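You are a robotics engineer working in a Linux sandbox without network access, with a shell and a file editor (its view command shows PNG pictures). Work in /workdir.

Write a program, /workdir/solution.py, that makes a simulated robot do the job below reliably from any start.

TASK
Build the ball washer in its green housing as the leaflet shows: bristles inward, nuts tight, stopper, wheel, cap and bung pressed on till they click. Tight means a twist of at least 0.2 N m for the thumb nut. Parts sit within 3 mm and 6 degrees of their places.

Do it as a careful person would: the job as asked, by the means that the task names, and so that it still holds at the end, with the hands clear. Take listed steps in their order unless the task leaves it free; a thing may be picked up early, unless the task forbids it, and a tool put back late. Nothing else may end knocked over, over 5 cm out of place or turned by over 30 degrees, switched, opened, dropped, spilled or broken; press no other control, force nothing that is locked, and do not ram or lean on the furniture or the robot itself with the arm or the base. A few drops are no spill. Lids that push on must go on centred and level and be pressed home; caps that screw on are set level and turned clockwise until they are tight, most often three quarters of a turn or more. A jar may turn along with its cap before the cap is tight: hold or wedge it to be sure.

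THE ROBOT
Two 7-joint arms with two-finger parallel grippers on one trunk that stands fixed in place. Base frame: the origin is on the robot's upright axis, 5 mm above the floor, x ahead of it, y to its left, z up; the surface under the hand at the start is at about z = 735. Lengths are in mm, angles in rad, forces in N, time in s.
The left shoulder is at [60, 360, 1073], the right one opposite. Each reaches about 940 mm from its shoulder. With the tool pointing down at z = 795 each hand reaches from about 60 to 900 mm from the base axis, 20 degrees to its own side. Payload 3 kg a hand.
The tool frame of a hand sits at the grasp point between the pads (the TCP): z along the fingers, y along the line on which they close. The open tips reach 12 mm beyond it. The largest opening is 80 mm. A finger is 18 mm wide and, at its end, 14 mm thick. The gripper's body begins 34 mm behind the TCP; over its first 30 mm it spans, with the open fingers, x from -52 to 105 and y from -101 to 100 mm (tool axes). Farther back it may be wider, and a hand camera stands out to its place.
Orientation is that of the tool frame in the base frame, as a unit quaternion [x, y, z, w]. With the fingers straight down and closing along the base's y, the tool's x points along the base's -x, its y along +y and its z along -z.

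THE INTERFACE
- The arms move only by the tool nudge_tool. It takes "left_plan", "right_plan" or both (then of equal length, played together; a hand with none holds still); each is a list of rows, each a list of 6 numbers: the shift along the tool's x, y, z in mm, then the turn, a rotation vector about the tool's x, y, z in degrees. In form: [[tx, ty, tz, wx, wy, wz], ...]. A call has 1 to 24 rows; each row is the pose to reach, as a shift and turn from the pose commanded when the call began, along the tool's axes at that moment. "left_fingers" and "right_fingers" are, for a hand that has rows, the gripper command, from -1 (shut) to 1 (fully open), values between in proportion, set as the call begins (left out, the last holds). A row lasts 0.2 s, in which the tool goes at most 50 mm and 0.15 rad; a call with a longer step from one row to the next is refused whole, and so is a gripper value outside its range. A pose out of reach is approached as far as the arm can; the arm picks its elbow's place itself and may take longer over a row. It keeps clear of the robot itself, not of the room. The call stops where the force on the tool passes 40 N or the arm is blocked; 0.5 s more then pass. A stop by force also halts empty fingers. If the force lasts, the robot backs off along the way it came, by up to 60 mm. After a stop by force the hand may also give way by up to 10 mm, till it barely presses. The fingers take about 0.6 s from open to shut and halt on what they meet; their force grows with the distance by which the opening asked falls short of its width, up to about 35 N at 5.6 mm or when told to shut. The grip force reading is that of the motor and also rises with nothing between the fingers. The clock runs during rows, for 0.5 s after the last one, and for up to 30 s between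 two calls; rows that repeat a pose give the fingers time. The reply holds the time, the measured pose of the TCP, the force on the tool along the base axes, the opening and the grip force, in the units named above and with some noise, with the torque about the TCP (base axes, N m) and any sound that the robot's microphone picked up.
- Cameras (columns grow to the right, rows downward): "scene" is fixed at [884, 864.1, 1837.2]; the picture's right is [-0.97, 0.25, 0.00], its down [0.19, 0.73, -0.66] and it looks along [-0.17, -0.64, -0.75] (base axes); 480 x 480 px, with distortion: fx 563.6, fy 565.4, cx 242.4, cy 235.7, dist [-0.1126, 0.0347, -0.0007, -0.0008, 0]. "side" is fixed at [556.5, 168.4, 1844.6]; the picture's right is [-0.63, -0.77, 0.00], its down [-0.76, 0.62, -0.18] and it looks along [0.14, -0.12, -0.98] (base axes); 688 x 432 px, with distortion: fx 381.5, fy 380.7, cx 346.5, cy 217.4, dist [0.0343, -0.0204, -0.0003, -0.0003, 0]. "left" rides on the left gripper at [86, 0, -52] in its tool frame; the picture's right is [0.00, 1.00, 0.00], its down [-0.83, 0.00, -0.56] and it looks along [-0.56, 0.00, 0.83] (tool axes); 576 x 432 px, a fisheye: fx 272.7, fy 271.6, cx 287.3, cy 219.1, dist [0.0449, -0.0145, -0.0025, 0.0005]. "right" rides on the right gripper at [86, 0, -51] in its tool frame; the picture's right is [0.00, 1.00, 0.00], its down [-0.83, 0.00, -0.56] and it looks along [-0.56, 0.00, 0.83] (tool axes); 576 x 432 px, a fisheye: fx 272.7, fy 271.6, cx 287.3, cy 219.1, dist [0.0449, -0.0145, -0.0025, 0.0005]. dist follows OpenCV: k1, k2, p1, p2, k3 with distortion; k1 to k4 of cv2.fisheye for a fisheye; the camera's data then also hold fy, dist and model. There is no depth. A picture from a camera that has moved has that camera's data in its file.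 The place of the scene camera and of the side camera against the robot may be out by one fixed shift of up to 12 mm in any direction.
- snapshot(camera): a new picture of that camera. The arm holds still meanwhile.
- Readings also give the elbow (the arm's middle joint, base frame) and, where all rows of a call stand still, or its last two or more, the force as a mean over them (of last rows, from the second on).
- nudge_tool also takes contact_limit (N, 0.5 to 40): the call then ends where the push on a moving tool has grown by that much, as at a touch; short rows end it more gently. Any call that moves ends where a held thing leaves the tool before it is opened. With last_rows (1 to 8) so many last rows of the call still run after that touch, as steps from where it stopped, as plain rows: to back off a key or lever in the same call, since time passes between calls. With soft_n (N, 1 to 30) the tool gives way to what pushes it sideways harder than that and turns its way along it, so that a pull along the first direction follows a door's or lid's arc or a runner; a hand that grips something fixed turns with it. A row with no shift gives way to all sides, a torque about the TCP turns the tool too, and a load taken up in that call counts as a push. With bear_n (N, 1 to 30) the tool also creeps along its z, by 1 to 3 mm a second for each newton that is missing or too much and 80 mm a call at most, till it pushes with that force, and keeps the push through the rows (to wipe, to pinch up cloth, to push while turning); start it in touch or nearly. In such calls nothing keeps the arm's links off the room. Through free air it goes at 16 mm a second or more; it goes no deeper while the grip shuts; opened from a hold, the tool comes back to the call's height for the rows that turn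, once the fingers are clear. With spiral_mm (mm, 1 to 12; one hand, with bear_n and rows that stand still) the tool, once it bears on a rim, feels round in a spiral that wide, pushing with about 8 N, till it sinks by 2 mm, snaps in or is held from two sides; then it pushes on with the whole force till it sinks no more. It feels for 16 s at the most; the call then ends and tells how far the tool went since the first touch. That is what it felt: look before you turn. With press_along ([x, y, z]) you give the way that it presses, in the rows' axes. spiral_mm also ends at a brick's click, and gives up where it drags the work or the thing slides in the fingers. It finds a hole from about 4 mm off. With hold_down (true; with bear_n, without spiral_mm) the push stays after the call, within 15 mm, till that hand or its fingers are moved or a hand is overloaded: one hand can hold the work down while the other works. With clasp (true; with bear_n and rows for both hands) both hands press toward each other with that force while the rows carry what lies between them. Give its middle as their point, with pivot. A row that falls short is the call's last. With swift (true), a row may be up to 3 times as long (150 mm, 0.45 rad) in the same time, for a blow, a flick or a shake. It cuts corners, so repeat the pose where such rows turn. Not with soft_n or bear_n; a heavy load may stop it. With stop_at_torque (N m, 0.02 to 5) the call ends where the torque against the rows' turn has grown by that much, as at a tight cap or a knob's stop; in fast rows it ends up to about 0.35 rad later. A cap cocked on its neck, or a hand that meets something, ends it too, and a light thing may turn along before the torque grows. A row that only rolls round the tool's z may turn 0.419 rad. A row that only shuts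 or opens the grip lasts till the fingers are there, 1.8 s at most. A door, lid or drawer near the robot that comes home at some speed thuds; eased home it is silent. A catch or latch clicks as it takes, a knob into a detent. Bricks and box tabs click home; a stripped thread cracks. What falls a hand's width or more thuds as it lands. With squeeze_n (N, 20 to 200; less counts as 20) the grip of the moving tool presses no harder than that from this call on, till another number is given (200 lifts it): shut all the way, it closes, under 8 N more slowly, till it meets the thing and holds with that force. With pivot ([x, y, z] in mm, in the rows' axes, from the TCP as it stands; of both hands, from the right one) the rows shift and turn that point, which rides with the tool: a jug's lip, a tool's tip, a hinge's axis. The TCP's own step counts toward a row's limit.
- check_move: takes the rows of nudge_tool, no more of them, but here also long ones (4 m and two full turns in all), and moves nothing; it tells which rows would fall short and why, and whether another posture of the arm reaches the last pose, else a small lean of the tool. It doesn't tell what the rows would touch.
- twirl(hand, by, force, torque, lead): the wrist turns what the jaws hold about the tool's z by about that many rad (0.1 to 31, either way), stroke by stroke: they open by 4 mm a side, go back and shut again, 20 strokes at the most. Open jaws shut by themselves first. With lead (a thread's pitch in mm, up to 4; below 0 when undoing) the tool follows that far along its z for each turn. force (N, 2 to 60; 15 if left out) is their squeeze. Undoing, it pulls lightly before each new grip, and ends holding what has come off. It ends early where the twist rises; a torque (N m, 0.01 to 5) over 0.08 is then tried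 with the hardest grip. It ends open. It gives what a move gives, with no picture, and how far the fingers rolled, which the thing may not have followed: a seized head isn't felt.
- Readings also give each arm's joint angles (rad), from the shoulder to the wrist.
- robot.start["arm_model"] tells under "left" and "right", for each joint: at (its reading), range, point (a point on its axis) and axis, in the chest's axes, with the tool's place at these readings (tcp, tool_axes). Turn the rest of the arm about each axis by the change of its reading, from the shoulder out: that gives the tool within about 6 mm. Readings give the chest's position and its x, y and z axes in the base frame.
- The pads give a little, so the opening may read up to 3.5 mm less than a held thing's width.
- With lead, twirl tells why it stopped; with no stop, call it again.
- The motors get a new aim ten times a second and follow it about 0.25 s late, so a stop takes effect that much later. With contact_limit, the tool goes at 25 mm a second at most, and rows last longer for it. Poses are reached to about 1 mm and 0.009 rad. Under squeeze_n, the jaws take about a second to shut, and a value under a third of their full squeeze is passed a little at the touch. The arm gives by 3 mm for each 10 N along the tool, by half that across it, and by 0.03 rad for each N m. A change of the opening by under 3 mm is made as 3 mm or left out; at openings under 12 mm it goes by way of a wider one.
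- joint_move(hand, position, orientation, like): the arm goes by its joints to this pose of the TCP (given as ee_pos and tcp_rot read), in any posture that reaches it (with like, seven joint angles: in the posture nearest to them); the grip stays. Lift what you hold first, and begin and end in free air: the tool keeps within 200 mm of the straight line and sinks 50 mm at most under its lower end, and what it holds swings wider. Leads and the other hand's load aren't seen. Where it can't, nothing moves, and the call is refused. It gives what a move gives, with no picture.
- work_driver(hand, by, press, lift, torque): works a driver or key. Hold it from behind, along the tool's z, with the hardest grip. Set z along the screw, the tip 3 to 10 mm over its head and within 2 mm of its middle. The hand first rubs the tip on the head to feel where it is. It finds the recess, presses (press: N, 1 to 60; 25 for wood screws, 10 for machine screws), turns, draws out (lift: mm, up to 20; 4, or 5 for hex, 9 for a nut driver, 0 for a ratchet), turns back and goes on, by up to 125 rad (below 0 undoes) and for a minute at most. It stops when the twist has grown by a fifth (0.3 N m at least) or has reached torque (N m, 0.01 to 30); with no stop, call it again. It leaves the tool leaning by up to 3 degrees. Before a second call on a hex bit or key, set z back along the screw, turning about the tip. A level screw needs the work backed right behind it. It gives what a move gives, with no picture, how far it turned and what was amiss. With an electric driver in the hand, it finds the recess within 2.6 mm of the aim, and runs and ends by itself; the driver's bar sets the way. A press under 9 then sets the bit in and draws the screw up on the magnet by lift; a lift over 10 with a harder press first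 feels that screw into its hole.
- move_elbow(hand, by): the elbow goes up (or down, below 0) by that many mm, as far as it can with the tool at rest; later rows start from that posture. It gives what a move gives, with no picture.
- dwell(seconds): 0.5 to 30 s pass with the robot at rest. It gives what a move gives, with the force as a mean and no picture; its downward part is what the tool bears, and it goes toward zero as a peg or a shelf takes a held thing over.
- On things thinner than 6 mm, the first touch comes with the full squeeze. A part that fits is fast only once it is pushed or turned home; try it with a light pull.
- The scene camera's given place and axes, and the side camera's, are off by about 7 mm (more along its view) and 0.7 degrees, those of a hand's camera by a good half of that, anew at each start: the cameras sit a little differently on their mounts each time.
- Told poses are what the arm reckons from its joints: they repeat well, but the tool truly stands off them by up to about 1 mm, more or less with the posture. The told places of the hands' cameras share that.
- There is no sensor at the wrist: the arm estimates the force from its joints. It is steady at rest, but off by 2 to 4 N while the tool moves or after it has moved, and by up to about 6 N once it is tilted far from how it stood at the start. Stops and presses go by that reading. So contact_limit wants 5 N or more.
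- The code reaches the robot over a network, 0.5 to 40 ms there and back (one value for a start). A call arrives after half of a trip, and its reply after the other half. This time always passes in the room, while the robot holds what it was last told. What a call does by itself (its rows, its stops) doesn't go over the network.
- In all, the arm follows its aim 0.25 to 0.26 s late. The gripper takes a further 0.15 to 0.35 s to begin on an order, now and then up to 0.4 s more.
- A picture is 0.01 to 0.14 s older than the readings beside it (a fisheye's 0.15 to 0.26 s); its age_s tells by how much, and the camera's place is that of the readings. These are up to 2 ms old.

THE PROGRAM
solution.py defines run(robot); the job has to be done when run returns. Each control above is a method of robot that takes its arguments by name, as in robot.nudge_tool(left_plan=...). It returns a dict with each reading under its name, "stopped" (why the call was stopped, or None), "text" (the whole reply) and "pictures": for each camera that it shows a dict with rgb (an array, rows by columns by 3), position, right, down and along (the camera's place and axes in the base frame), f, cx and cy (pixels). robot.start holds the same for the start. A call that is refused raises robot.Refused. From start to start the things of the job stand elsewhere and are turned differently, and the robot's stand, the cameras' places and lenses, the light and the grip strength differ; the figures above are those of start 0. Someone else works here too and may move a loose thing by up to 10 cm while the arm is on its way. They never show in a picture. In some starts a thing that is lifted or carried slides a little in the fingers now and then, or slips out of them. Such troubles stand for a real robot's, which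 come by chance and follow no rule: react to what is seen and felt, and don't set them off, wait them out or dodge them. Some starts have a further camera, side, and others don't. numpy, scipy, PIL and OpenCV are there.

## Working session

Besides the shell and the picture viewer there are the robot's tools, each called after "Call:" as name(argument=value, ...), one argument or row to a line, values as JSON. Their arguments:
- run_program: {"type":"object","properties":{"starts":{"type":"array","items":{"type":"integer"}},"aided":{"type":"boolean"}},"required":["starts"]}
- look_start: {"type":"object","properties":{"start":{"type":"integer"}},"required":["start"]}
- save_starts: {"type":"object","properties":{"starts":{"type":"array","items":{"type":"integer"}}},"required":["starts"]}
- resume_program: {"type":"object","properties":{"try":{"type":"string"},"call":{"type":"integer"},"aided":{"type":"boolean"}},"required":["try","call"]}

Start 0 reads:
clock: 0.0
left_ee_pos: [541.9, 139.7, 1098.3]
left_tcp_rot: [0.0, 1.0, 0.0, 0.0]
left_contact_force: [0.0, 0.0, 0.0]
left_moment: [0.0, 0.0, 0.0]
left_width: 80.0
left_grasp_force: 0.1
left_joint angles: [0.34, -0.073, 0.087, 2.084, 0.007, 1.131, 0.424]
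left_elbow: [113.1, 334.0, 1394.0]
right_ee_pos: [574.9, -317.1, 1017.8]
right_tcp_rot: [0.0, 1.0, 0.0, -0.001]
right_contact_force: [0.0, 0.0, 0.0]
right_moment: [0.0, 0.0, 0.0]
right_width: 80.0
right_grasp_force: 0.0
right_joint angles: [0.056, -0.03, 0.026, 2.25, 0.002, 0.923, 0.082]
right_elbow: [132.8, -353.8, 1391.0]
chest position: [0.0, -0.1, 1073.1]
chest axes: [[1.0, 0.0003, 0.0], [-0.0003, 1.0, 0.0], [0.0, 0.0, 1.0]]
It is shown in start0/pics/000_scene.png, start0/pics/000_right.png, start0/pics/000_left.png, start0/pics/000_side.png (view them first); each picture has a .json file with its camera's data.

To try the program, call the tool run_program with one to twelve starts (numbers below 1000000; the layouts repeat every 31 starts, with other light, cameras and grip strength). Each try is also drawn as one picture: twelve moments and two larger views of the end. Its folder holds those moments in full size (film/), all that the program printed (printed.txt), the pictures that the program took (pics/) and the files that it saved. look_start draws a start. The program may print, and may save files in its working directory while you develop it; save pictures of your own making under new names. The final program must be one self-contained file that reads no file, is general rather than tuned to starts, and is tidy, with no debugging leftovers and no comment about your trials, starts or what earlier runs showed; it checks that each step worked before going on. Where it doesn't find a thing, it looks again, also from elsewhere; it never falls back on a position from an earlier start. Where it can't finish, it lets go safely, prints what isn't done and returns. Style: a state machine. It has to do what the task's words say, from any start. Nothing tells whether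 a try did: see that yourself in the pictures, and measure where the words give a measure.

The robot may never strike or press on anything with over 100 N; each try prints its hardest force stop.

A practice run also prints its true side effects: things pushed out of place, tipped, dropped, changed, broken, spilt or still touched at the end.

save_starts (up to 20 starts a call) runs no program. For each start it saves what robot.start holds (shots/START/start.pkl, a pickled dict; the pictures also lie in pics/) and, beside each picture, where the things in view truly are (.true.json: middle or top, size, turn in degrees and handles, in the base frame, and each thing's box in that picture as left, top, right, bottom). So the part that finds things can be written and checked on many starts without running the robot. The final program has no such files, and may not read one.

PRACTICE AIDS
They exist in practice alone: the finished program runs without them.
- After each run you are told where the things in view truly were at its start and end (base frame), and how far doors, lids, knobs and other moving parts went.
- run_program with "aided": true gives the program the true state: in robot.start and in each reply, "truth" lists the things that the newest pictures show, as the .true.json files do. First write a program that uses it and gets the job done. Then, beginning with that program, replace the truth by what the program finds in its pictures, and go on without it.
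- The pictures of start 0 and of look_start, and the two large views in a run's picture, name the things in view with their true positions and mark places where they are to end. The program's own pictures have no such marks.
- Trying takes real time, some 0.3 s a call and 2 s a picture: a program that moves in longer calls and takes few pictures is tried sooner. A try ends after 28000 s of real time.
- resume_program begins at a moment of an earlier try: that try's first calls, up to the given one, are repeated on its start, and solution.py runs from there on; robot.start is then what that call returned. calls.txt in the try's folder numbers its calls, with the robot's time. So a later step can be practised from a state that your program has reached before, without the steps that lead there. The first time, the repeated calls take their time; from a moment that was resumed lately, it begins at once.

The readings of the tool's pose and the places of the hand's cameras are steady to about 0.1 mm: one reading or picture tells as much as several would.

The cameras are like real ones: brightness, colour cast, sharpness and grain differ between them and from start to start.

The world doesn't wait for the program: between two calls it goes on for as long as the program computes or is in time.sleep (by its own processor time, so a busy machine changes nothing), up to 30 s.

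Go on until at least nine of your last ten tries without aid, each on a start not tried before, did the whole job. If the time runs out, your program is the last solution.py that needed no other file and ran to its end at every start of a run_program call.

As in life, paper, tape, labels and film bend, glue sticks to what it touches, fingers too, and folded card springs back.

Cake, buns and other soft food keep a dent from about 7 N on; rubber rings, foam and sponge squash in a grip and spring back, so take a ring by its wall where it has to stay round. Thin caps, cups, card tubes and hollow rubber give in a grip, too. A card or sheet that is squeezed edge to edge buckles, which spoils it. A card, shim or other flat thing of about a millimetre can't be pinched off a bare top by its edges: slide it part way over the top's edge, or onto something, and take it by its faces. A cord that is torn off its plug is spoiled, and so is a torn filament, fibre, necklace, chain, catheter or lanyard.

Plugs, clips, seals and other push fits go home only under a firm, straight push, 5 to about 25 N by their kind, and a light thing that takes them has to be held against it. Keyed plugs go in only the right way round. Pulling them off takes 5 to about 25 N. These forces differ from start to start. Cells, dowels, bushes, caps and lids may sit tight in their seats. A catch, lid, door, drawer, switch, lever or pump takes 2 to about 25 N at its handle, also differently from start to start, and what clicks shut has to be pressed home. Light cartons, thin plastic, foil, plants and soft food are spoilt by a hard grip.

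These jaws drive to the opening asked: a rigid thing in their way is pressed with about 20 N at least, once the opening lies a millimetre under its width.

```bash
cd /workdir && ls -laR . | head -50 && for f in start0/pics/*.json; do echo $f; cat $f; echo; done; nproc; free -g; python3 -c "import cv2, numpy, scipy; print(cv2.__version__, numpy.__version__, scipy.__version__)"; pip list 2>/dev/null
```

```text
.:
total 16
drwxr-xr-x  4 agent agent 4096 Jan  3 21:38 .
drwxr-xr-x 22 root  root  4096 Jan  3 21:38 ..
drwxr-xr-x  2 agent agent 4096 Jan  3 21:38 pics
drwxr-xr-x  3 agent agent 4096 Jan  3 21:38 start0

./pics:
total 8
drwxr-xr-x 2 agent agent 4096 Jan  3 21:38 .
drwxr-xr-x 4 agent agent 4096 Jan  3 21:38 ..

./start0:
total 12
drwxr-xr-x 3 agent agent 4096 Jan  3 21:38 .
drwxr-xr-x 4 agent agent 4096 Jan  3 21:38 ..
drwxr-xr-x 2 agent agent 4096 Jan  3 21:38 pics

./start0/pics:
total 1524
drwxr-xr-x 2 agent agent   4096 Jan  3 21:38 .
drwxr-xr-x 3 agent agent   4096 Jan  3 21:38 ..
-rw-r--r-- 1 agent agent    270 Jan  1  1970 000_left.json
-rw-r--r-- 1 agent agent 343804 Jan  1  1970 000_left.png
-rw-r--r-- 1 agent agent    272 Jan  1  1970 000_right.json
-rw-r--r-- 1 agent agent 374251 Jan  1  1970 000_right.png
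-rw-r--r-- 1 agent agent    274 Jan  1  1970 000_scene.json
-rw-r--r-- 1 agent agent 371130 Jan  1  1970 000_scene.png
-rw-r--r-- 1 agent agent    276 Jan  1  1970 000_side.json
-rw-r--r-- 1 agent agent 441848 Jan  1  1970 000_side.png
start0/pics/000_left.json
{"position": [455.8, 139.7, 1150.2], "right": [-0.0016, 1.0, 0.0011], "down": [0.8266, 0.0008, 0.5628], "along": [0.5628, 0.0018, -0.8266], "f": 272.7, "cx": 287.3, "cy": 219.1, "fy": 271.6, "dist": [0.0449, -0.0145, -0.0025, 0.0005], "model": "fisheye", "age_s": 0.167}
start0/pics/000_right.json
{"position": [489.4, -316.8, 1069.5], "right": [-0.0004, 1.0, 0.0011], "down": [0.8279, -0.0003, 0.5609], "along": [0.5609, 0.0012, -0.8279], "f": 272.7, "cx": 287.3, "cy": 219.1, "fy": 271.6, "dist": [0.0449, -0.0145, -0.0025, 0.0005], "model": "fisheye", "age_s": 0.205}
start0/pics/000_scene.json
{"position": [884.0, 864.1, 1837.2], "right": [-0.9676, 0.2526, 0.0], "down": [0.19, 0.7279, -0.6588], "along": [-0.1664, -0.6374, -0.7523], "f": 563.6, "cx": 242.4, "cy": 235.7, "fy": 565.4, "dist": [-0.1126, 0.0347, -0.0007, -0.0008, 0], "model": "radial", "age_s": 0.015}
start0/pics/000_side.json
{"position": [556.5, 168.4, 1844.6], "right": [-0.6335, -0.7738, 0.0], "down": [-0.7608, 0.6229, -0.1822], "along": [0.141, -0.1154, -0.9833], "f": 381.5, "cx": 346.5, "cy": 217.4, "fy": 380.7, "dist": [0.0343, -0.0204, -0.0003, -0.0003, 0], "model": "radial", "age_s": 0.037}
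2
               total        used        free      shared  buff/cache   available
Mem:               3           0           3           0           0           3
Swap:              0           0           0
4.12.0 2.3.5 1.16.1
```

View /workdir/start0/pics/000_scene.png

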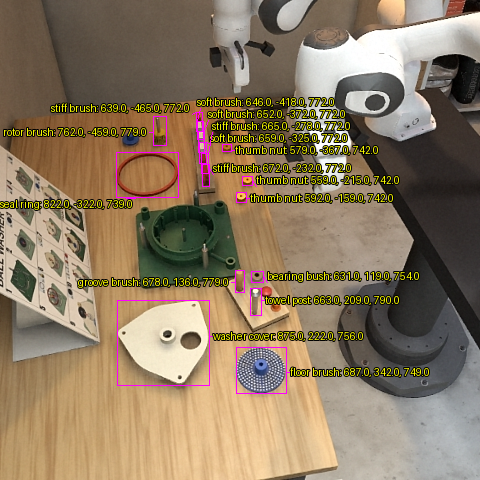

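View /workdir/start0/pics/000_right.png

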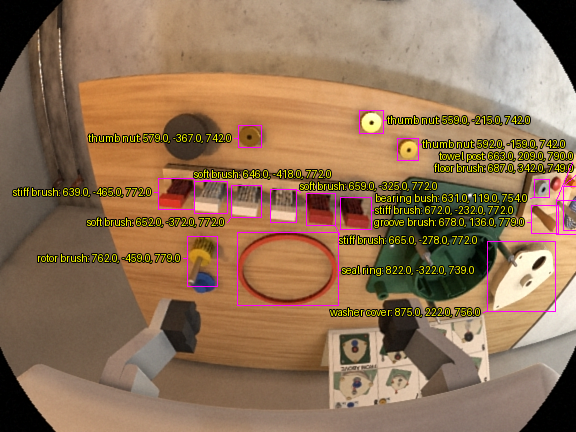

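View /workdir/start0/pics/000_left.png

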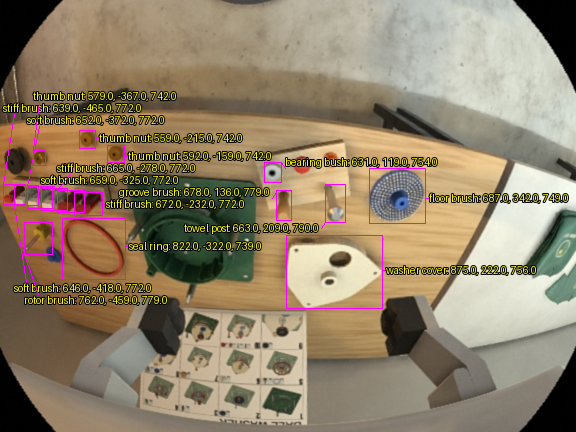

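View /workdir/start0/pics/000_side.png

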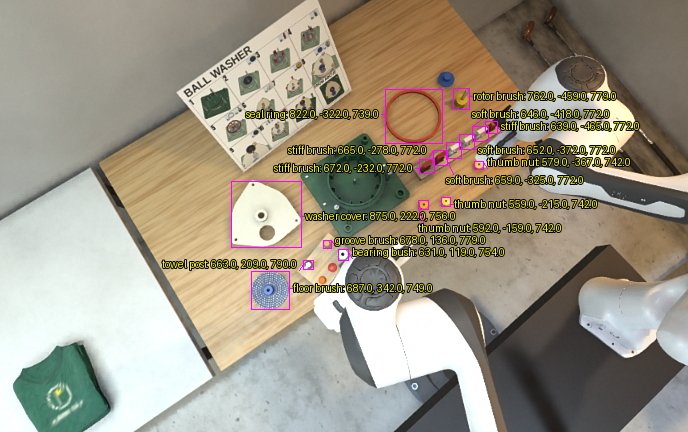

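Call:
save_starts(
  starts=[0,1,2,3,4,5,6,7,8,9,10,11,12,13,14,15,16,17,18,19],
)

```text
shots/0: start.pkl, pics/000_scene.true.json, pics/000_right.true.json, pics/000_left.true.json, pics/000_side.true.json
shots/1: start.pkl, pics/000_scene.true.json, pics/000_right.true.json, pics/000_left.true.json, pics/000_side.true.json
shots/2: start.pkl, pics/000_scene.true.json, pics/000_right.true.json, pics/000_left.true.json, pics/000_side.true.json
shots/3: start.pkl, pics/000_scene.true.json, pics/000_right.true.json, pics/000_left.true.json, pics/000_side.true.json
shots/4: start.pkl, pics/000_scene.true.json, pics/000_right.true.json, pics/000_left.true.json, pics/000_side.true.json
shots/5: start.pkl, pics/000_scene.true.json, pics/000_right.true.json, pics/000_left.true.json, pics/000_side.true.json
shots/6: start.pkl, pics/000_scene.true.json, pics/000_right.true.json, pics/000_left.true.json, pics/000_side.true.json
shots/7: start.pkl, pics/000_scene.true.json, pics/000_right.true.json, pics/000_left.true.json, pics/000_side.true.json
shots/8: start.pkl, pics/000_scene.true.json, pics/000_right.true.json, pics/000_left.true.json, pics/000_side.true.json
shots/9: start.pkl, pics/000_scene.true.json, pics/000_right.true.json, pics/000_left.true.json, pics/000_side.true.json
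shots/10: start.pkl, pics/000_scene.true.json, pics/000_right.true.json, pics/000_left.true.json, pics/000_side.true.json
shots/11: start.pkl, pics/000_scene.true.json, pics/000_right.true.json, pics/000_left.true.json, pics/000_side.true.json
shots/12: start.pkl, pics/000_scene.true.json, pics/000_right.true.json, pics/000_left.true.json, pics/000_side.true.json
shots/13: start.pkl, pics/000_scene.true.json, pics/000_right.true.json, pics/000_left.true.json, pics/000_side.true.json
shots/14: start.pkl, pics/000_scene.true.json, pics/000_right.true.json, pics/000_left.true.json, pics/000_side.true.json
shots/15: start.pkl, pics/000_scene.true.json, pics/000_right.true.json, pics/000_left.true.json, pics/000_side.true.json
shots/16: start.pkl, pics/000_scene.true.json, pics/000_right.true.json, pics/000_left.true.json, pics/000_side.true.json
shots/17: start.pkl, pics/000_scene.true.json, pics/000_right.true.json, pics/000_left.true.json, pics/000_side.true.json
shots/18: start.pkl, pics/000_scene.true.json, pics/000_right.true.json, pics/000_left.true.json, pics/000_side.true.json
shots/19: start.pkl, pics/000_scene.true.json, pics/000_right.true.json, pics/000_left.true.json, pics/000_side.true.json
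```

```bash
cd /workdir && ls -R shots/0; cat shots/0/pics/*scene.true.json; python3 --version; python3 -c "help('modules')" 2>/dev/null | head -100; which gcc g++ cc
```

```text
shots/0:
pics
start.pkl

shots/0/pics:
000_left.json
000_left.png
000_left.true.json
000_right.json
000_right.png
000_right.true.json
000_scene.json
000_scene.png
000_scene.true.json
000_side.json
000_side.png
000_side.true.json
{"time_s": 0.0, "things": [{"name": "floor brush", "centre": [687.0, 342.0, 749.0], "size": [106.0, 106.0, 28.0], "yaw": -103.0, "tilt": 0, "foot_top_z": [735.0, 763.0], "box": [236, 347, 286, 393]}, {"name": "stiff brush", "centre": [672.0, -232.0, 772.0], "size": [30.0, 14.0, 64.0], "yaw": -98.0, "tilt": 0, "foot_top_z": [740.0, 804.0], "box": [202, 164, 209, 186]}, {"name": "soft brush", "centre": [659.0, -325.0, 772.0], "size": [30.0, 14.0, 64.0], "yaw": -98.0, "tilt": 0, "foot_top_z": [740.0, 804.0], "box": [199, 142, 206, 163]}, {"name": "stiff brush", "centre": [665.0, -278.0, 772.0], "size": [30.0, 14.0, 64.0], "yaw": -98.0, "tilt": 0, "foot_top_z": [740.0, 804.0], "box": [201, 153, 208, 173]}, {"name": "soft brush", "centre": [652.0, -372.0, 772.0], "size": [30.0, 14.0, 64.0], "yaw": -98.0, "tilt": 0, "foot_top_z": [740.0, 804.0], "box": [198, 131, 204, 152]}, {"name": "stiff brush", "centre": [639.0, -465.0, 772.0], "size": [30.0, 14.0, 64.0], "yaw": -98.0, "tilt": 0, "foot_top_z": [740.0, 804.0], "box": [196, 112, 202, 131]}, {"name": "soft brush", "centre": [646.0, -418.0, 772.0], "size": [30.0, 14.0, 64.0], "yaw": -98.0, "tilt": 0, "foot_top_z": [740.0, 804.0], "box": [197, 121, 203, 139]}, {"name": "rotor brush", "centre": [762.0, -459.0, 779.0], "size": [36.0, 36.0, 88.0], "yaw": -105.0, "tilt": 0, "foot_top_z": [735.0, 823.0], "box": [153, 116, 166, 145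]}, {"name": "seal ring", "centre": [822.0, -322.0, 739.0], "size": [174.0, 174.0, 9.0], "yaw": -95.0, "tilt": 0, "foot_top_z": [735.0, 744.0], "box": [116, 152, 178, 197]}, {"name": "washer cover", "centre": [875.0, 222.0, 756.0], "size": [205.0, 199.0, 43.0], "yaw": -112.0, "tilt": 0, "foot_top_z": [735.0, 777.0], "box": [117, 300, 209, 385]}, {"name": "bearing bush", "centre": [631.0, 119.0, 754.0], "size": [28.0, 28.0, 28.0], "yaw": -78.0, "tilt": 0, "foot_top_z": [740.0, 768.0], "box": [251, 271, 263, 282]}, {"name": "towel post", "centre": [663.0, 209.0, 790.0], "size": [24.0, 24.0, 100.0], "yaw": -78.0, "tilt": 0, "foot_top_z": [740.0, 840.0], "box": [250, 288, 261, 315]}, {"name": "groove brush", "centre": [678.0, 136.0, 779.0], "size": [21.0, 21.0, 78.0], "yaw": -78.0, "tilt": 0, "foot_top_z": [740.0, 818.0], "box": [235, 270, 244, 292]}, {"name": "thumb nut", "centre": [592.0, -159.0, 742.0], "size": [26.0, 26.0, 14.0], "yaw": -77.0, "tilt": 0, "foot_top_z": [735.0, 749.0], "box": [236, 192, 246, 202]}, {"name": "thumb nut", "centre": [559.0, -215.0, 742.0], "size": [26.0, 26.0, 14.0], "yaw": -80.0, "tilt": 0, "foot_top_z": [735.0, 749.0], "box": [242, 176, 252, 185]}, {"name": "thumb nut", "centre": [579.0, -367.0, 742.0], "size": [26.0, 26.0, 14.0], "yaw": -128.0, "tilt": 0, "foot_top_z": [735.0, 749.0], "box": [222, 144, 231, 151]}]}Python 3.13.15

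Please wait a moment while I gather a list of all available modules...

OpenGL              _stat               fcntl               readline
PIL                 _statistics         filecmp             reprlib
__future__          _string             fileinput           resource
__hello__           _strptime           fnmatch             rlcompleter
__phello__          _struct             fractions           robot_link
_abc                _suggestions        fsspec              runpy
_aix_support        _symtable           ftplib              sched
_android_support    _sysconfig          functools           scipy
_apple_support      _sysconfigdata__linux_x86_64-linux-gnu gc                  secrets
_ast                _testbuffer         genericpath         select
_asyncio            _testcapi           getopt              selectors
_bisect             _testclinic         getpass             shelve
_blake2             _testclinic_limited gettext             shlex
_bz2                _testexternalinspection glfw                shutil
_codecs             _testimportmultiple glob                signal
_codecs_cn          _testinternalcapi   graphlib            site
_codecs_hk          _testlimitedcapi    grp                 smtplib
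_codecs_iso2022     _testmultiphase     gzip                socket
_codecs_jp          _testsinglephase    hashlib             socketserver
_codecs_kr          _thread             heapq               sqlite3
_codecs_tw          _threading_local    hmac                sre_compile
_collections        _tokenize           html                sre_constants
_collections_abc    _tracemalloc        http                sre_parse
_colorize           _typing             idlelib             ssl
_compat_pickle      _uuid               imaplib             stat
_compression        _warnings           importlib           statistics
_contextvars        _weakref            importlib_resources string
_csv                _weakrefset         inspect             stringprep
_ctypes             _xxtestfuzz         io                  struct
_ctypes_test        _zoneinfo           ipaddress           subprocess
_curses             abc                 itertools           symtable
_curses_panel       absl                json                sys
_datetime           antigravity         keyword             sysconfig
_dbm                argparse            linecache           syslog
_decimal            array               locale              tabnanny
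_elementtree        ast                 logging             tarfile
_functools          asyncio             lzma                tempfile
_gdbm               atexit              mailbox             termios
_hashlib            base64              marshal             test
_heapq              bdb                 math                textwrap
_imp                binascii            mimetypes           this
_interpchannels     bisect              mmap                threading
_interpqueues       builtins            modulefinder        time
_interpreters       bz2                 mujoco              timeit
_io                 cProfile            multiprocessing     tkinter
_ios_support        calendar            netrc               token
_json               cmath               ntpath              tokenize
_locale             cmd                 nturl2path          tomllib
_lsprof             code                numbers             trace
_lzma               codecs              numpy               traceback
_markupbase         codeop              opcode              tracemalloc
_md5                collections         operator            tty
_multibytecodec     colorsys            optparse            turtle
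_multiprocessing    compileall          os                  turtledemo
_opcode             concurrent          pathlib             types
_opcode_metadata    configparser        pdb                 typing
_operator           contextlib          pickle              typing_extensions
_osx_support        contextvars         pickletools         unicodedata
_pickle             copy                pkgutil             unittest
_posixshmem         copyreg             platform            urllib
_posixsubprocess    csv                 plistlib            uuid
_py_abc             ctypes              poplib              venv
_pydatetime         curses              posix               warnings
_pydecimal          cv2                 posixpath           wave
_pyio               dataclasses         pprint              weakref
_pylong             datetime            profile             webbrowser
_pyrepl             dbm                 pstats              wsgiref
_queue              decimal             pty                 xml
_random             difflib             pwd                 xmlrpc
_sha1               dis                 py_compile          xxlimited
_sha2               doctest             pyclbr              xxlimited_35
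_sha3               email               pydoc               xxsubtype
_signal             encodings           pydoc_data          zipapp
_sitebuiltins       ensurepip           pyexpat             zipfile
_socket             enum                queue               zipimport
_sqlite3            errno               quopri              zipp
_sre                etils               random              zlib
_ssl                faulthandler        re                  zoneinfo

Enter any module name to get more help.  Or, type "modules spam" to search
for modules whose name or summary contain the string "spam".
which: no gcc in (/usr/local/sbin:/usr/local/bin:/usr/sbin:/usr/bin:/sbin:/bin)
which: no g++ in (/usr/local/sbin:/usr/local/bin:/usr/sbin:/usr/bin:/sbin:/bin)
which: no cc in (/usr/local/sbin:/usr/local/bin:/usr/sbin:/usr/bin:/sbin:/bin)
```

```bash
cd /workdir && mkdir -p dev v && cat > dev/show_start.py <<'E'
import pickle,sys,json
import numpy as np
d=pickle.load(open('shots/0/start.pkl','rb'))
for k,v in d.items():
    if k=='pictures':
        for c,p in v.items(): print(c,{a:(b if a!='rgb' else b.shape) for a,b in p.items()})
    else: print(k,v)
E
python3 dev/show_start.py; for s in 0 1 2 3; do python3 - <<E
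import json,glob
seen=set()
print('start $s')
for f in sorted(glob.glob('shots/$s/pics/*.true.json')):
    j=json.load(open(f))
    for t in j['things']:
        t.pop('box')
        k=json.dumps(t)
        if k not in seen: seen.add(k); print(k)
E
done
```

```text
stopped None
text clock: 0.0
left_ee_pos: [541.9, 139.7, 1098.3]
left_tcp_rot: [0.0, 1.0, 0.0, 0.0]
left_contact_force: [0.0, 0.0, 0.0]
left_moment: [0.0, 0.0, 0.0]
left_width: 80.0
left_grasp_force: 0.1
left_joint angles: [0.34, -0.073, 0.087, 2.084, 0.007, 1.131, 0.424]
left_elbow: [113.1, 334.0, 1394.0]
right_ee_pos: [574.9, -317.1, 1017.8]
right_tcp_rot: [0.0, 1.0, 0.0, -0.001]
right_contact_force: [0.0, 0.0, 0.0]
right_moment: [0.0, 0.0, 0.0]
right_width: 80.0
right_grasp_force: 0.0
right_joint angles: [0.056, -0.03, 0.026, 2.25, 0.002, 0.923, 0.082]
right_elbow: [132.8, -353.8, 1391.0]
chest position: [0.0, -0.1, 1073.1]
chest axes: [[1.0, 0.0003, 0.0], [-0.0003, 1.0, 0.0], [0.0, 0.0, 1.0]]
clock 0.0
left_ee_pos [541.9, 139.7, 1098.3]
left_tcp_rot [0.0, 1.0, 0.0, 0.0]
left_contact_force [0.0, 0.0, 0.0]
left_moment [0.0, 0.0, 0.0]
left_width 80.0
left_grasp_force 0.1
left_joint angles [0.34, -0.073, 0.087, 2.084, 0.007, 1.131, 0.424]
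left_elbow [113.1, 334.0, 1394.0]
right_ee_pos [574.9, -317.1, 1017.8]
right_tcp_rot [0.0, 1.0, 0.0, -0.001]
right_contact_force [0.0, 0.0, 0.0]
right_moment [0.0, 0.0, 0.0]
right_width 80.0
right_grasp_force 0.0
right_joint angles [0.056, -0.03, 0.026, 2.25, 0.002, 0.923, 0.082]
right_elbow [132.8, -353.8, 1391.0]
chest position [0.0, -0.1, 1073.1]
chest axes [[1.0, 0.0003, 0.0], [-0.0003, 1.0, 0.0], [0.0, 0.0, 1.0]]
scene {'position': array([ 884. ,  864.1, 1837.2]), 'right': array([-0.9676,  0.2526,  0.    ]), 'down': array([ 0.19  ,  0.7279, -0.6588]), 'along': array([-0.1664, -0.6374, -0.7523]), 'f': 563.6, 'cx': 242.4, 'cy': 235.7, 'fy': 565.4, 'dist': array([-0.1126,  0.0347, -0.0007, -0.0008,  0.    ]), 'model': 'radial', 'age_s': 0.015, 'rgb': (480, 480, 3)}
right {'position': array([ 489.4, -316.8, 1069.5]), 'right': array([-4.0e-04,  1.0e+00,  1.1e-03]), 'down': array([ 8.279e-01, -3.000e-04,  5.609e-01]), 'along': array([ 0.5609,  0.0012, -0.8279]), 'f': 272.7, 'cx': 287.3, 'cy': 219.1, 'fy': 271.6, 'dist': array([ 0.0449, -0.0145, -0.0025,  0.0005]), 'model': 'fisheye', 'age_s': 0.205, 'rgb': (432, 576, 3)}
left {'position': array([ 455.8,  139.7, 1150.2]), 'right': array([-0.0016,  1.    ,  0.0011]), 'down': array([8.266e-01, 8.000e-04, 5.628e-01]), 'along': array([ 0.5628,  0.0018, -0.8266]), 'f': 272.7, 'cx': 287.3, 'cy': 219.1, 'fy': 271.6, 'dist': array([ 0.0449, -0.0145, -0.0025,  0.0005]), 'model': 'fisheye', 'age_s': 0.167, 'rgb': (432, 576, 3)}
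side {'position': array([ 556.5,  168.4, 1844.6]), 'right': array([-0.6335, -0.7738,  0.    ]), 'down': array([-0.7608,  0.6229, -0.1822]), 'along': array([ 0.141 , -0.1154, -0.9833]), 'f': 381.5, 'cx': 346.5, 'cy': 217.4, 'fy': 380.7, 'dist': array([ 0.0343, -0.0204, -0.0003, -0.0003,  0.    ]), 'model': 'radial', 'age_s': 0.037, 'rgb': (432, 688, 3)}
arm_model {'left': {'at': [0.34069, -0.0733, 0.08674, 2.08375, 0.00646, 1.13028, 0.42446], 'range': [[-2.86234, 2.86234], [-1.72788, 1.72788], [-2.86234, 2.86234], [0.10472, 3.03687], [-2.86234, 2.86234], [-0.57596, 3.12414], [-3.64774, 2.07694]], 'point': [[60.0, 360.0, 0.0], [60.0, 360.0, 0.0], [38.2, 367.7, 315.2], [113.1, 333.6, 321.2], [461.5, 175.6, 232.2], [461.5, 175.6, 232.2], [541.8, 139.4, 125.3]], 'axis': [[0.0, 0.0, -1.0], [0.3341, 0.9425, 0.0], [0.069, -0.0244, -0.9973], [0.4142, 0.9101, 0.0063], [-0.8246, 0.3723, 0.426], [0.4117, 0.9113, 0.0005], [-0.0007, -0.0002, 1.0]], 'slides': [False, False, False, False, False, False, False], 'tcp': [541.8, 139.5, 25.3], 'tool_axes': [[-1.0, -0.0002, -0.0007], [-0.0002, 1.0, 0.0002], [0.0007, 0.0002, -1.0]]}, 'right': {'at': [0.0562, -0.03002, 0.02601, 2.24973, 0.00209, 0.92328, 0.08168], 'range': [[-2.86234, 2.86234], [-1.72788, 1.72788], [-2.86234, 2.86234], [0.10472, 3.03687], [-2.86234, 2.86234], [-0.57596, 3.12414], [-3.64774, 2.07694]], 'point': [[60.0, -360.0, 0.0], [60.0, -360.0, 0.0], [50.5, -360.5, 315.9], [132.7, -353.8, 318.3], [487.3, -324.6, 152.0], [487.3, -324.6, 152.0], [574.9, -317.4, 44.8]], 'axis': [[0.0, 0.0, 1.0], [-0.0562, 0.9984, 0.0], [-0.03, -0.0017, 0.9996], [-0.0822, 0.9966, -0.0008], [0.794, 0.065, -0.6044], [-0.0809, 0.9967, 0.001], [-0.0016, 0.0008, -1.0]], 'slides': [False, False, False, False, False, False, False], 'tcp': [574.7, -317.4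, -55.2], 'tool_axes': [[-1.0, 0.0008, 0.0016], [0.0008, 1.0, 0.0008], [-0.0016, 0.0008, -1.0]]}}
start 0
{"name": "floor brush", "centre": [687.0, 342.0, 749.0], "size": [106.0, 106.0, 28.0], "yaw": -103.0, "tilt": 0, "foot_top_z": [735.0, 763.0]}
{"name": "stiff brush", "centre": [672.0, -232.0, 772.0], "size": [30.0, 14.0, 64.0], "yaw": -98.0, "tilt": 0, "foot_top_z": [740.0, 804.0]}
{"name": "soft brush", "centre": [659.0, -325.0, 772.0], "size": [30.0, 14.0, 64.0], "yaw": -98.0, "tilt": 0, "foot_top_z": [740.0, 804.0]}
{"name": "stiff brush", "centre": [665.0, -278.0, 772.0], "size": [30.0, 14.0, 64.0], "yaw": -98.0, "tilt": 0, "foot_top_z": [740.0, 804.0]}
{"name": "soft brush", "centre": [652.0, -372.0, 772.0], "size": [30.0, 14.0, 64.0], "yaw": -98.0, "tilt": 0, "foot_top_z": [740.0, 804.0]}
{"name": "stiff brush", "centre": [639.0, -465.0, 772.0], "size": [30.0, 14.0, 64.0], "yaw": -98.0, "tilt": 0, "foot_top_z": [740.0, 804.0]}
{"name": "soft brush", "centre": [646.0, -418.0, 772.0], "size": [30.0, 14.0, 64.0], "yaw": -98.0, "tilt": 0, "foot_top_z": [740.0, 804.0]}
{"name": "rotor brush", "centre": [762.0, -459.0, 779.0], "size": [36.0, 36.0, 88.0], "yaw": -105.0, "tilt": 0, "foot_top_z": [735.0, 823.0]}
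{"name": "seal ring", "centre": [822.0, -322.0, 739.0], "size": [174.0, 174.0, 9.0], "yaw": -95.0, "tilt": 0, "foot_top_z": [735.0, 744.0]}
{"name": "washer cover", "centre": [875.0, 222.0, 756.0], "size": [205.0, 199.0, 43.0], "yaw": -112.0, "tilt": 0, "foot_top_z": [735.0, 777.0]}
{"name": "bearing bush", "centre": [631.0, 119.0, 754.0], "size": [28.0, 28.0, 28.0], "yaw": -78.0, "tilt": 0, "foot_top_z": [740.0, 768.0]}
{"name": "towel post", "centre": [663.0, 209.0, 790.0], "size": [24.0, 24.0, 100.0], "yaw": -78.0, "tilt": 0, "foot_top_z": [740.0, 840.0]}
{"name": "groove brush", "centre": [678.0, 136.0, 779.0], "size": [21.0, 21.0, 78.0], "yaw": -78.0, "tilt": 0, "foot_top_z": [740.0, 818.0]}
{"name": "thumb nut", "centre": [592.0, -159.0, 742.0], "size": [26.0, 26.0, 14.0], "yaw": -77.0, "tilt": 0, "foot_top_z": [735.0, 749.0]}
{"name": "thumb nut", "centre": [559.0, -215.0, 742.0], "size": [26.0, 26.0, 14.0], "yaw": -80.0, "tilt": 0, "foot_top_z": [735.0, 749.0]}
{"name": "thumb nut", "centre": [579.0, -367.0, 742.0], "size": [26.0, 26.0, 14.0], "yaw": -128.0, "tilt": 0, "foot_top_z": [735.0, 749.0]}
start 1
{"name": "floor brush", "centre": [688.0, 356.0, 746.0], "size": [106.0, 106.0, 28.0], "yaw": -102.0, "tilt": 0, "foot_top_z": [732.0, 760.0]}
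{"name": "stiff brush", "centre": [635.0, -270.0, 769.0], "size": [30.0, 14.0, 64.0], "yaw": -99.0, "tilt": 0, "foot_top_z": [737.0, 801.0]}
{"name": "soft brush", "centre": [621.0, -362.0, 769.0], "size": [30.0, 14.0, 64.0], "yaw": -99.0, "tilt": 0, "foot_top_z": [737.0, 801.0]}
{"name": "stiff brush", "centre": [628.0, -316.0, 769.0], "size": [30.0, 14.0, 64.0], "yaw": -99.0, "tilt": 0, "foot_top_z": [737.0, 801.0]}
{"name": "soft brush", "centre": [614.0, -409.0, 769.0], "size": [30.0, 14.0, 64.0], "yaw": -99.0, "tilt": 0, "foot_top_z": [737.0, 801.0]}
{"name": "stiff brush", "centre": [599.0, -502.0, 769.0], "size": [30.0, 14.0, 64.0], "yaw": -99.0, "tilt": 0, "foot_top_z": [737.0, 801.0]}
{"name": "soft brush", "centre": [606.0, -455.0, 769.0], "size": [30.0, 14.0, 64.0], "yaw": -99.0, "tilt": 0, "foot_top_z": [737.0, 801.0]}
{"name": "rotor brush", "centre": [686.0, -507.0, 776.0], "size": [36.0, 36.0, 88.0], "yaw": -100.0, "tilt": 0, "foot_top_z": [732.0, 820.0]}
{"name": "seal ring", "centre": [768.0, -344.0, 737.0], "size": [174.0, 174.0, 9.0], "yaw": -102.0, "tilt": 0, "foot_top_z": [732.0, 741.0]}
{"name": "washer cover", "centre": [876.0, 211.0, 754.0], "size": [205.0, 199.0, 43.0], "yaw": -101.0, "tilt": 0, "foot_top_z": [732.0, 775.0]}
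{"name": "bearing bush", "centre": [628.0, 132.0, 751.0], "size": [28.0, 28.0, 28.0], "yaw": -111.0, "tilt": 0, "foot_top_z": [737.0, 765.0]}
{"name": "towel post", "centre": [704.0, 191.0, 787.0], "size": [24.0, 24.0, 100.0], "yaw": -111.0, "tilt": 0, "foot_top_z": [737.0, 837.0]}
{"name": "groove brush", "centre": [677.0, 121.0, 776.0], "size": [21.0, 21.0, 78.0], "yaw": -111.0, "tilt": 0, "foot_top_z": [737.0, 815.0]}
{"name": "thumb nut", "centre": [576.0, -191.0, 739.0], "size": [26.0, 26.0, 14.0], "yaw": -108.0, "tilt": 0, "foot_top_z": [732.0, 746.0]}
{"name": "thumb nut", "centre": [559.0, -256.0, 739.0], "size": [26.0, 26.0, 14.0], "yaw": -109.0, "tilt": 0, "foot_top_z": [732.0, 746.0]}
{"name": "thumb nut", "centre": [534.0, -319.0, 739.0], "size": [26.0, 26.0, 14.0], "yaw": -123.0, "tilt": 0, "foot_top_z": [732.0, 746.0]}
start 2
{"name": "floor brush", "centre": [629.0, 386.0, 764.0], "size": [106.0, 106.0, 28.0], "yaw": -102.0, "tilt": 0, "foot_top_z": [750.0, 778.0]}
{"name": "stiff brush", "centre": [633.0, -200.0, 787.0], "size": [30.0, 14.0, 64.0], "yaw": -94.0, "tilt": 0, "foot_top_z": [755.0, 819.0]}
{"name": "soft brush", "centre": [626.0, -294.0, 787.0], "size": [30.0, 14.0, 64.0], "yaw": -94.0, "tilt": 0, "foot_top_z": [755.0, 819.0]}
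{"name": "stiff brush", "centre": [629.0, -247.0, 787.0], "size": [30.0, 14.0, 64.0], "yaw": -94.0, "tilt": 0, "foot_top_z": [755.0, 819.0]}
{"name": "soft brush", "centre": [623.0, -341.0, 787.0], "size": [30.0, 14.0, 64.0], "yaw": -94.0, "tilt": 0, "foot_top_z": [755.0, 819.0]}
{"name": "stiff brush", "centre": [616.0, -435.0, 787.0], "size": [30.0, 14.0, 64.0], "yaw": -94.0, "tilt": 0, "foot_top_z": [755.0, 819.0]}
{"name": "soft brush", "centre": [619.0, -388.0, 787.0], "size": [30.0, 14.0, 64.0], "yaw": -94.0, "tilt": 0, "foot_top_z": [755.0, 819.0]}
{"name": "rotor brush", "centre": [730.0, -435.0, 794.0], "size": [36.0, 36.0, 88.0], "yaw": -97.0, "tilt": 0, "foot_top_z": [750.0, 838.0]}
{"name": "seal ring", "centre": [769.0, -281.0, 754.0], "size": [174.0, 174.0, 9.0], "yaw": -95.0, "tilt": 0, "foot_top_z": [750.0, 759.0]}
{"name": "washer cover", "centre": [828.0, 263.0, 771.0], "size": [205.0, 199.0, 43.0], "yaw": -96.0, "tilt": 0, "foot_top_z": [750.0, 793.0]}
{"name": "bearing bush", "centre": [628.0, 168.0, 769.0], "size": [28.0, 28.0, 28.0], "yaw": -86.0, "tilt": 0, "foot_top_z": [755.0, 783.0]}
{"name": "towel post", "centre": [672.0, 254.0, 805.0], "size": [24.0, 24.0, 100.0], "yaw": -86.0, "tilt": 0, "foot_top_z": [755.0, 855.0]}
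{"name": "groove brush", "centre": [677.0, 179.0, 794.0], "size": [21.0, 21.0, 78.0], "yaw": -86.0, "tilt": 0, "foot_top_z": [755.0, 833.0]}
{"name": "thumb nut", "centre": [545.0, -52.0, 757.0], "size": [26.0, 26.0, 14.0], "yaw": -105.0, "tilt": 0, "foot_top_z": [750.0, 764.0]}
{"name": "thumb nut", "centre": [528.0, -235.0, 757.0], "size": [26.0, 26.0, 14.0], "yaw": -79.0, "tilt": 0, "foot_top_z": [750.0, 764.0]}
{"name": "thumb nut", "centre": [567.0, -326.0, 757.0], "size": [26.0, 26.0, 14.0], "yaw": -86.0, "tilt": 0, "foot_top_z": [750.0, 764.0]}
start 3
{"name": "floor brush", "centre": [654.0, 398.0, 747.0], "size": [106.0, 106.0, 28.0], "yaw": -98.0, "tilt": 0, "foot_top_z": [733.0, 761.0]}
{"name": "stiff brush", "centre": [660.0, -214.0, 770.0], "size": [30.0, 14.0, 64.0], "yaw": -98.0, "tilt": 0, "foot_top_z": [738.0, 802.0]}
{"name": "soft brush", "centre": [647.0, -307.0, 770.0], "size": [30.0, 14.0, 64.0], "yaw": -98.0, "tilt": 0, "foot_top_z": [738.0, 802.0]}
{"name": "stiff brush", "centre": [654.0, -261.0, 770.0], "size": [30.0, 14.0, 64.0], "yaw": -98.0, "tilt": 0, "foot_top_z": [738.0, 802.0]}
{"name": "soft brush", "centre": [640.0, -354.0, 770.0], "size": [30.0, 14.0, 64.0], "yaw": -98.0, "tilt": 0, "foot_top_z": [738.0, 802.0]}
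{"name": "stiff brush", "centre": [627.0, -447.0, 770.0], "size": [30.0, 14.0, 64.0], "yaw": -98.0, "tilt": 0, "foot_top_z": [738.0, 802.0]}
{"name": "soft brush", "centre": [634.0, -400.0, 770.0], "size": [30.0, 14.0, 64.0], "yaw": -98.0, "tilt": 0, "foot_top_z": [738.0, 802.0]}
{"name": "rotor brush", "centre": [717.0, -480.0, 777.0], "size": [36.0, 36.0, 88.0], "yaw": -64.0, "tilt": 0, "foot_top_z": [733.0, 821.0]}
{"name": "seal ring", "centre": [794.0, -287.0, 738.0], "size": [174.0, 174.0, 9.0], "yaw": -94.0, "tilt": 0, "foot_top_z": [733.0, 742.0]}
{"name": "washer cover", "centre": [834.0, 241.0, 755.0], "size": [205.0, 199.0, 43.0], "yaw": -96.0, "tilt": 0, "foot_top_z": [733.0, 776.0]}
{"name": "bearing bush", "centre": [582.0, 189.0, 752.0], "size": [28.0, 28.0, 28.0], "yaw": -98.0, "tilt": 0, "foot_top_z": [738.0, 766.0]}
{"name": "towel post", "centre": [643.0, 263.0, 788.0], "size": [24.0, 24.0, 100.0], "yaw": -98.0, "tilt": 0, "foot_top_z": [738.0, 839.0]}
{"name": "groove brush", "centre": [632.0, 188.0, 777.0], "size": [21.0, 21.0, 78.0], "yaw": -98.0, "tilt": 0, "foot_top_z": [738.0, 816.0]}
{"name": "thumb nut", "centre": [570.0, -66.0, 740.0], "size": [26.0, 26.0, 14.0], "yaw": -71.0, "tilt": 0, "foot_top_z": [733.0, 747.0]}
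{"name": "thumb nut", "centre": [573.0, -189.0, 740.0], "size": [26.0, 26.0, 14.0], "yaw": -115.0, "tilt": 0, "foot_top_z": [733.0, 747.0]}
{"name": "thumb nut", "centre": [587.0, -301.0, 740.0], "size": [26.0, 26.0, 14.0], "yaw": -100.0, "tilt": 0, "foot_top_z": [733.0, 747.0]}Traceback (most recent call last):
  File "<stdin>", line 7, in <module>
KeyError: 'box'
Traceback (most recent call last):
  File "<stdin>", line 7, in <module>
KeyError: 'box'
```

```bash
cd /workdir && python3 - <<'E'
from PIL import Image
for cam,(w,h),cols in (('side',(688,432),3),('scene',(480,480),4)):
    n=12
    rows=n//cols
    im=Image.new('RGB',(w*cols,h*rows))
    for i in range(n):
        im.paste(Image.open(f'shots/{i}/pics/000_{cam}.png'),((i%cols)*w,(i//cols)*h))
    im.save(f'v/all_{cam}.png')
import glob
for f in sorted(glob.glob('shots/*/pics/*.png'))[:40]:
    print(f,Image.open(f).size)
E
```

```text
shots/0/pics/000_left.png (576, 432)
shots/0/pics/000_right.png (576, 432)
shots/0/pics/000_scene.png (480, 480)
shots/0/pics/000_side.png (688, 432)
shots/1/pics/000_left.png (576, 432)
shots/1/pics/000_right.png (576, 432)
shots/1/pics/000_scene.png (480, 480)
shots/1/pics/000_side.png (688, 432)
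shots/10/pics/000_left.png (576, 432)
shots/10/pics/000_right.png (576, 432)
shots/10/pics/000_scene.png (480, 480)
shots/10/pics/000_side.png (688, 432)
shots/11/pics/000_left.png (576, 432)
shots/11/pics/000_right.png (576, 432)
shots/11/pics/000_scene.png (480, 480)
shots/11/pics/000_side.png (688, 432)
shots/12/pics/000_left.png (576, 432)
shots/12/pics/000_right.png (576, 432)
shots/12/pics/000_scene.png (480, 480)
shots/12/pics/000_side.png (688, 432)
shots/13/pics/000_left.png (576, 432)
shots/13/pics/000_right.png (576, 432)
shots/13/pics/000_scene.png (480, 480)
shots/13/pics/000_side.png (688, 432)
shots/14/pics/000_left.png (576, 432)
shots/14/pics/000_right.png (576, 432)
shots/14/pics/000_scene.png (480, 480)
shots/14/pics/000_side.png (688, 432)
shots/15/pics/000_left.png (576, 432)
shots/15/pics/000_right.png (576, 432)
shots/15/pics/000_scene.png (480, 480)
shots/15/pics/000_side.png (688, 432)
shots/16/pics/000_left.png (576, 432)
shots/16/pics/000_right.png (576, 432)
shots/16/pics/000_scene.png (480, 480)
shots/16/pics/000_side.png (688, 432)
shots/17/pics/000_left.png (576, 432)
shots/17/pics/000_right.png (576, 432)
shots/17/pics/000_scene.png (480, 480)
shots/17/pics/000_side.png (688, 432)
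```

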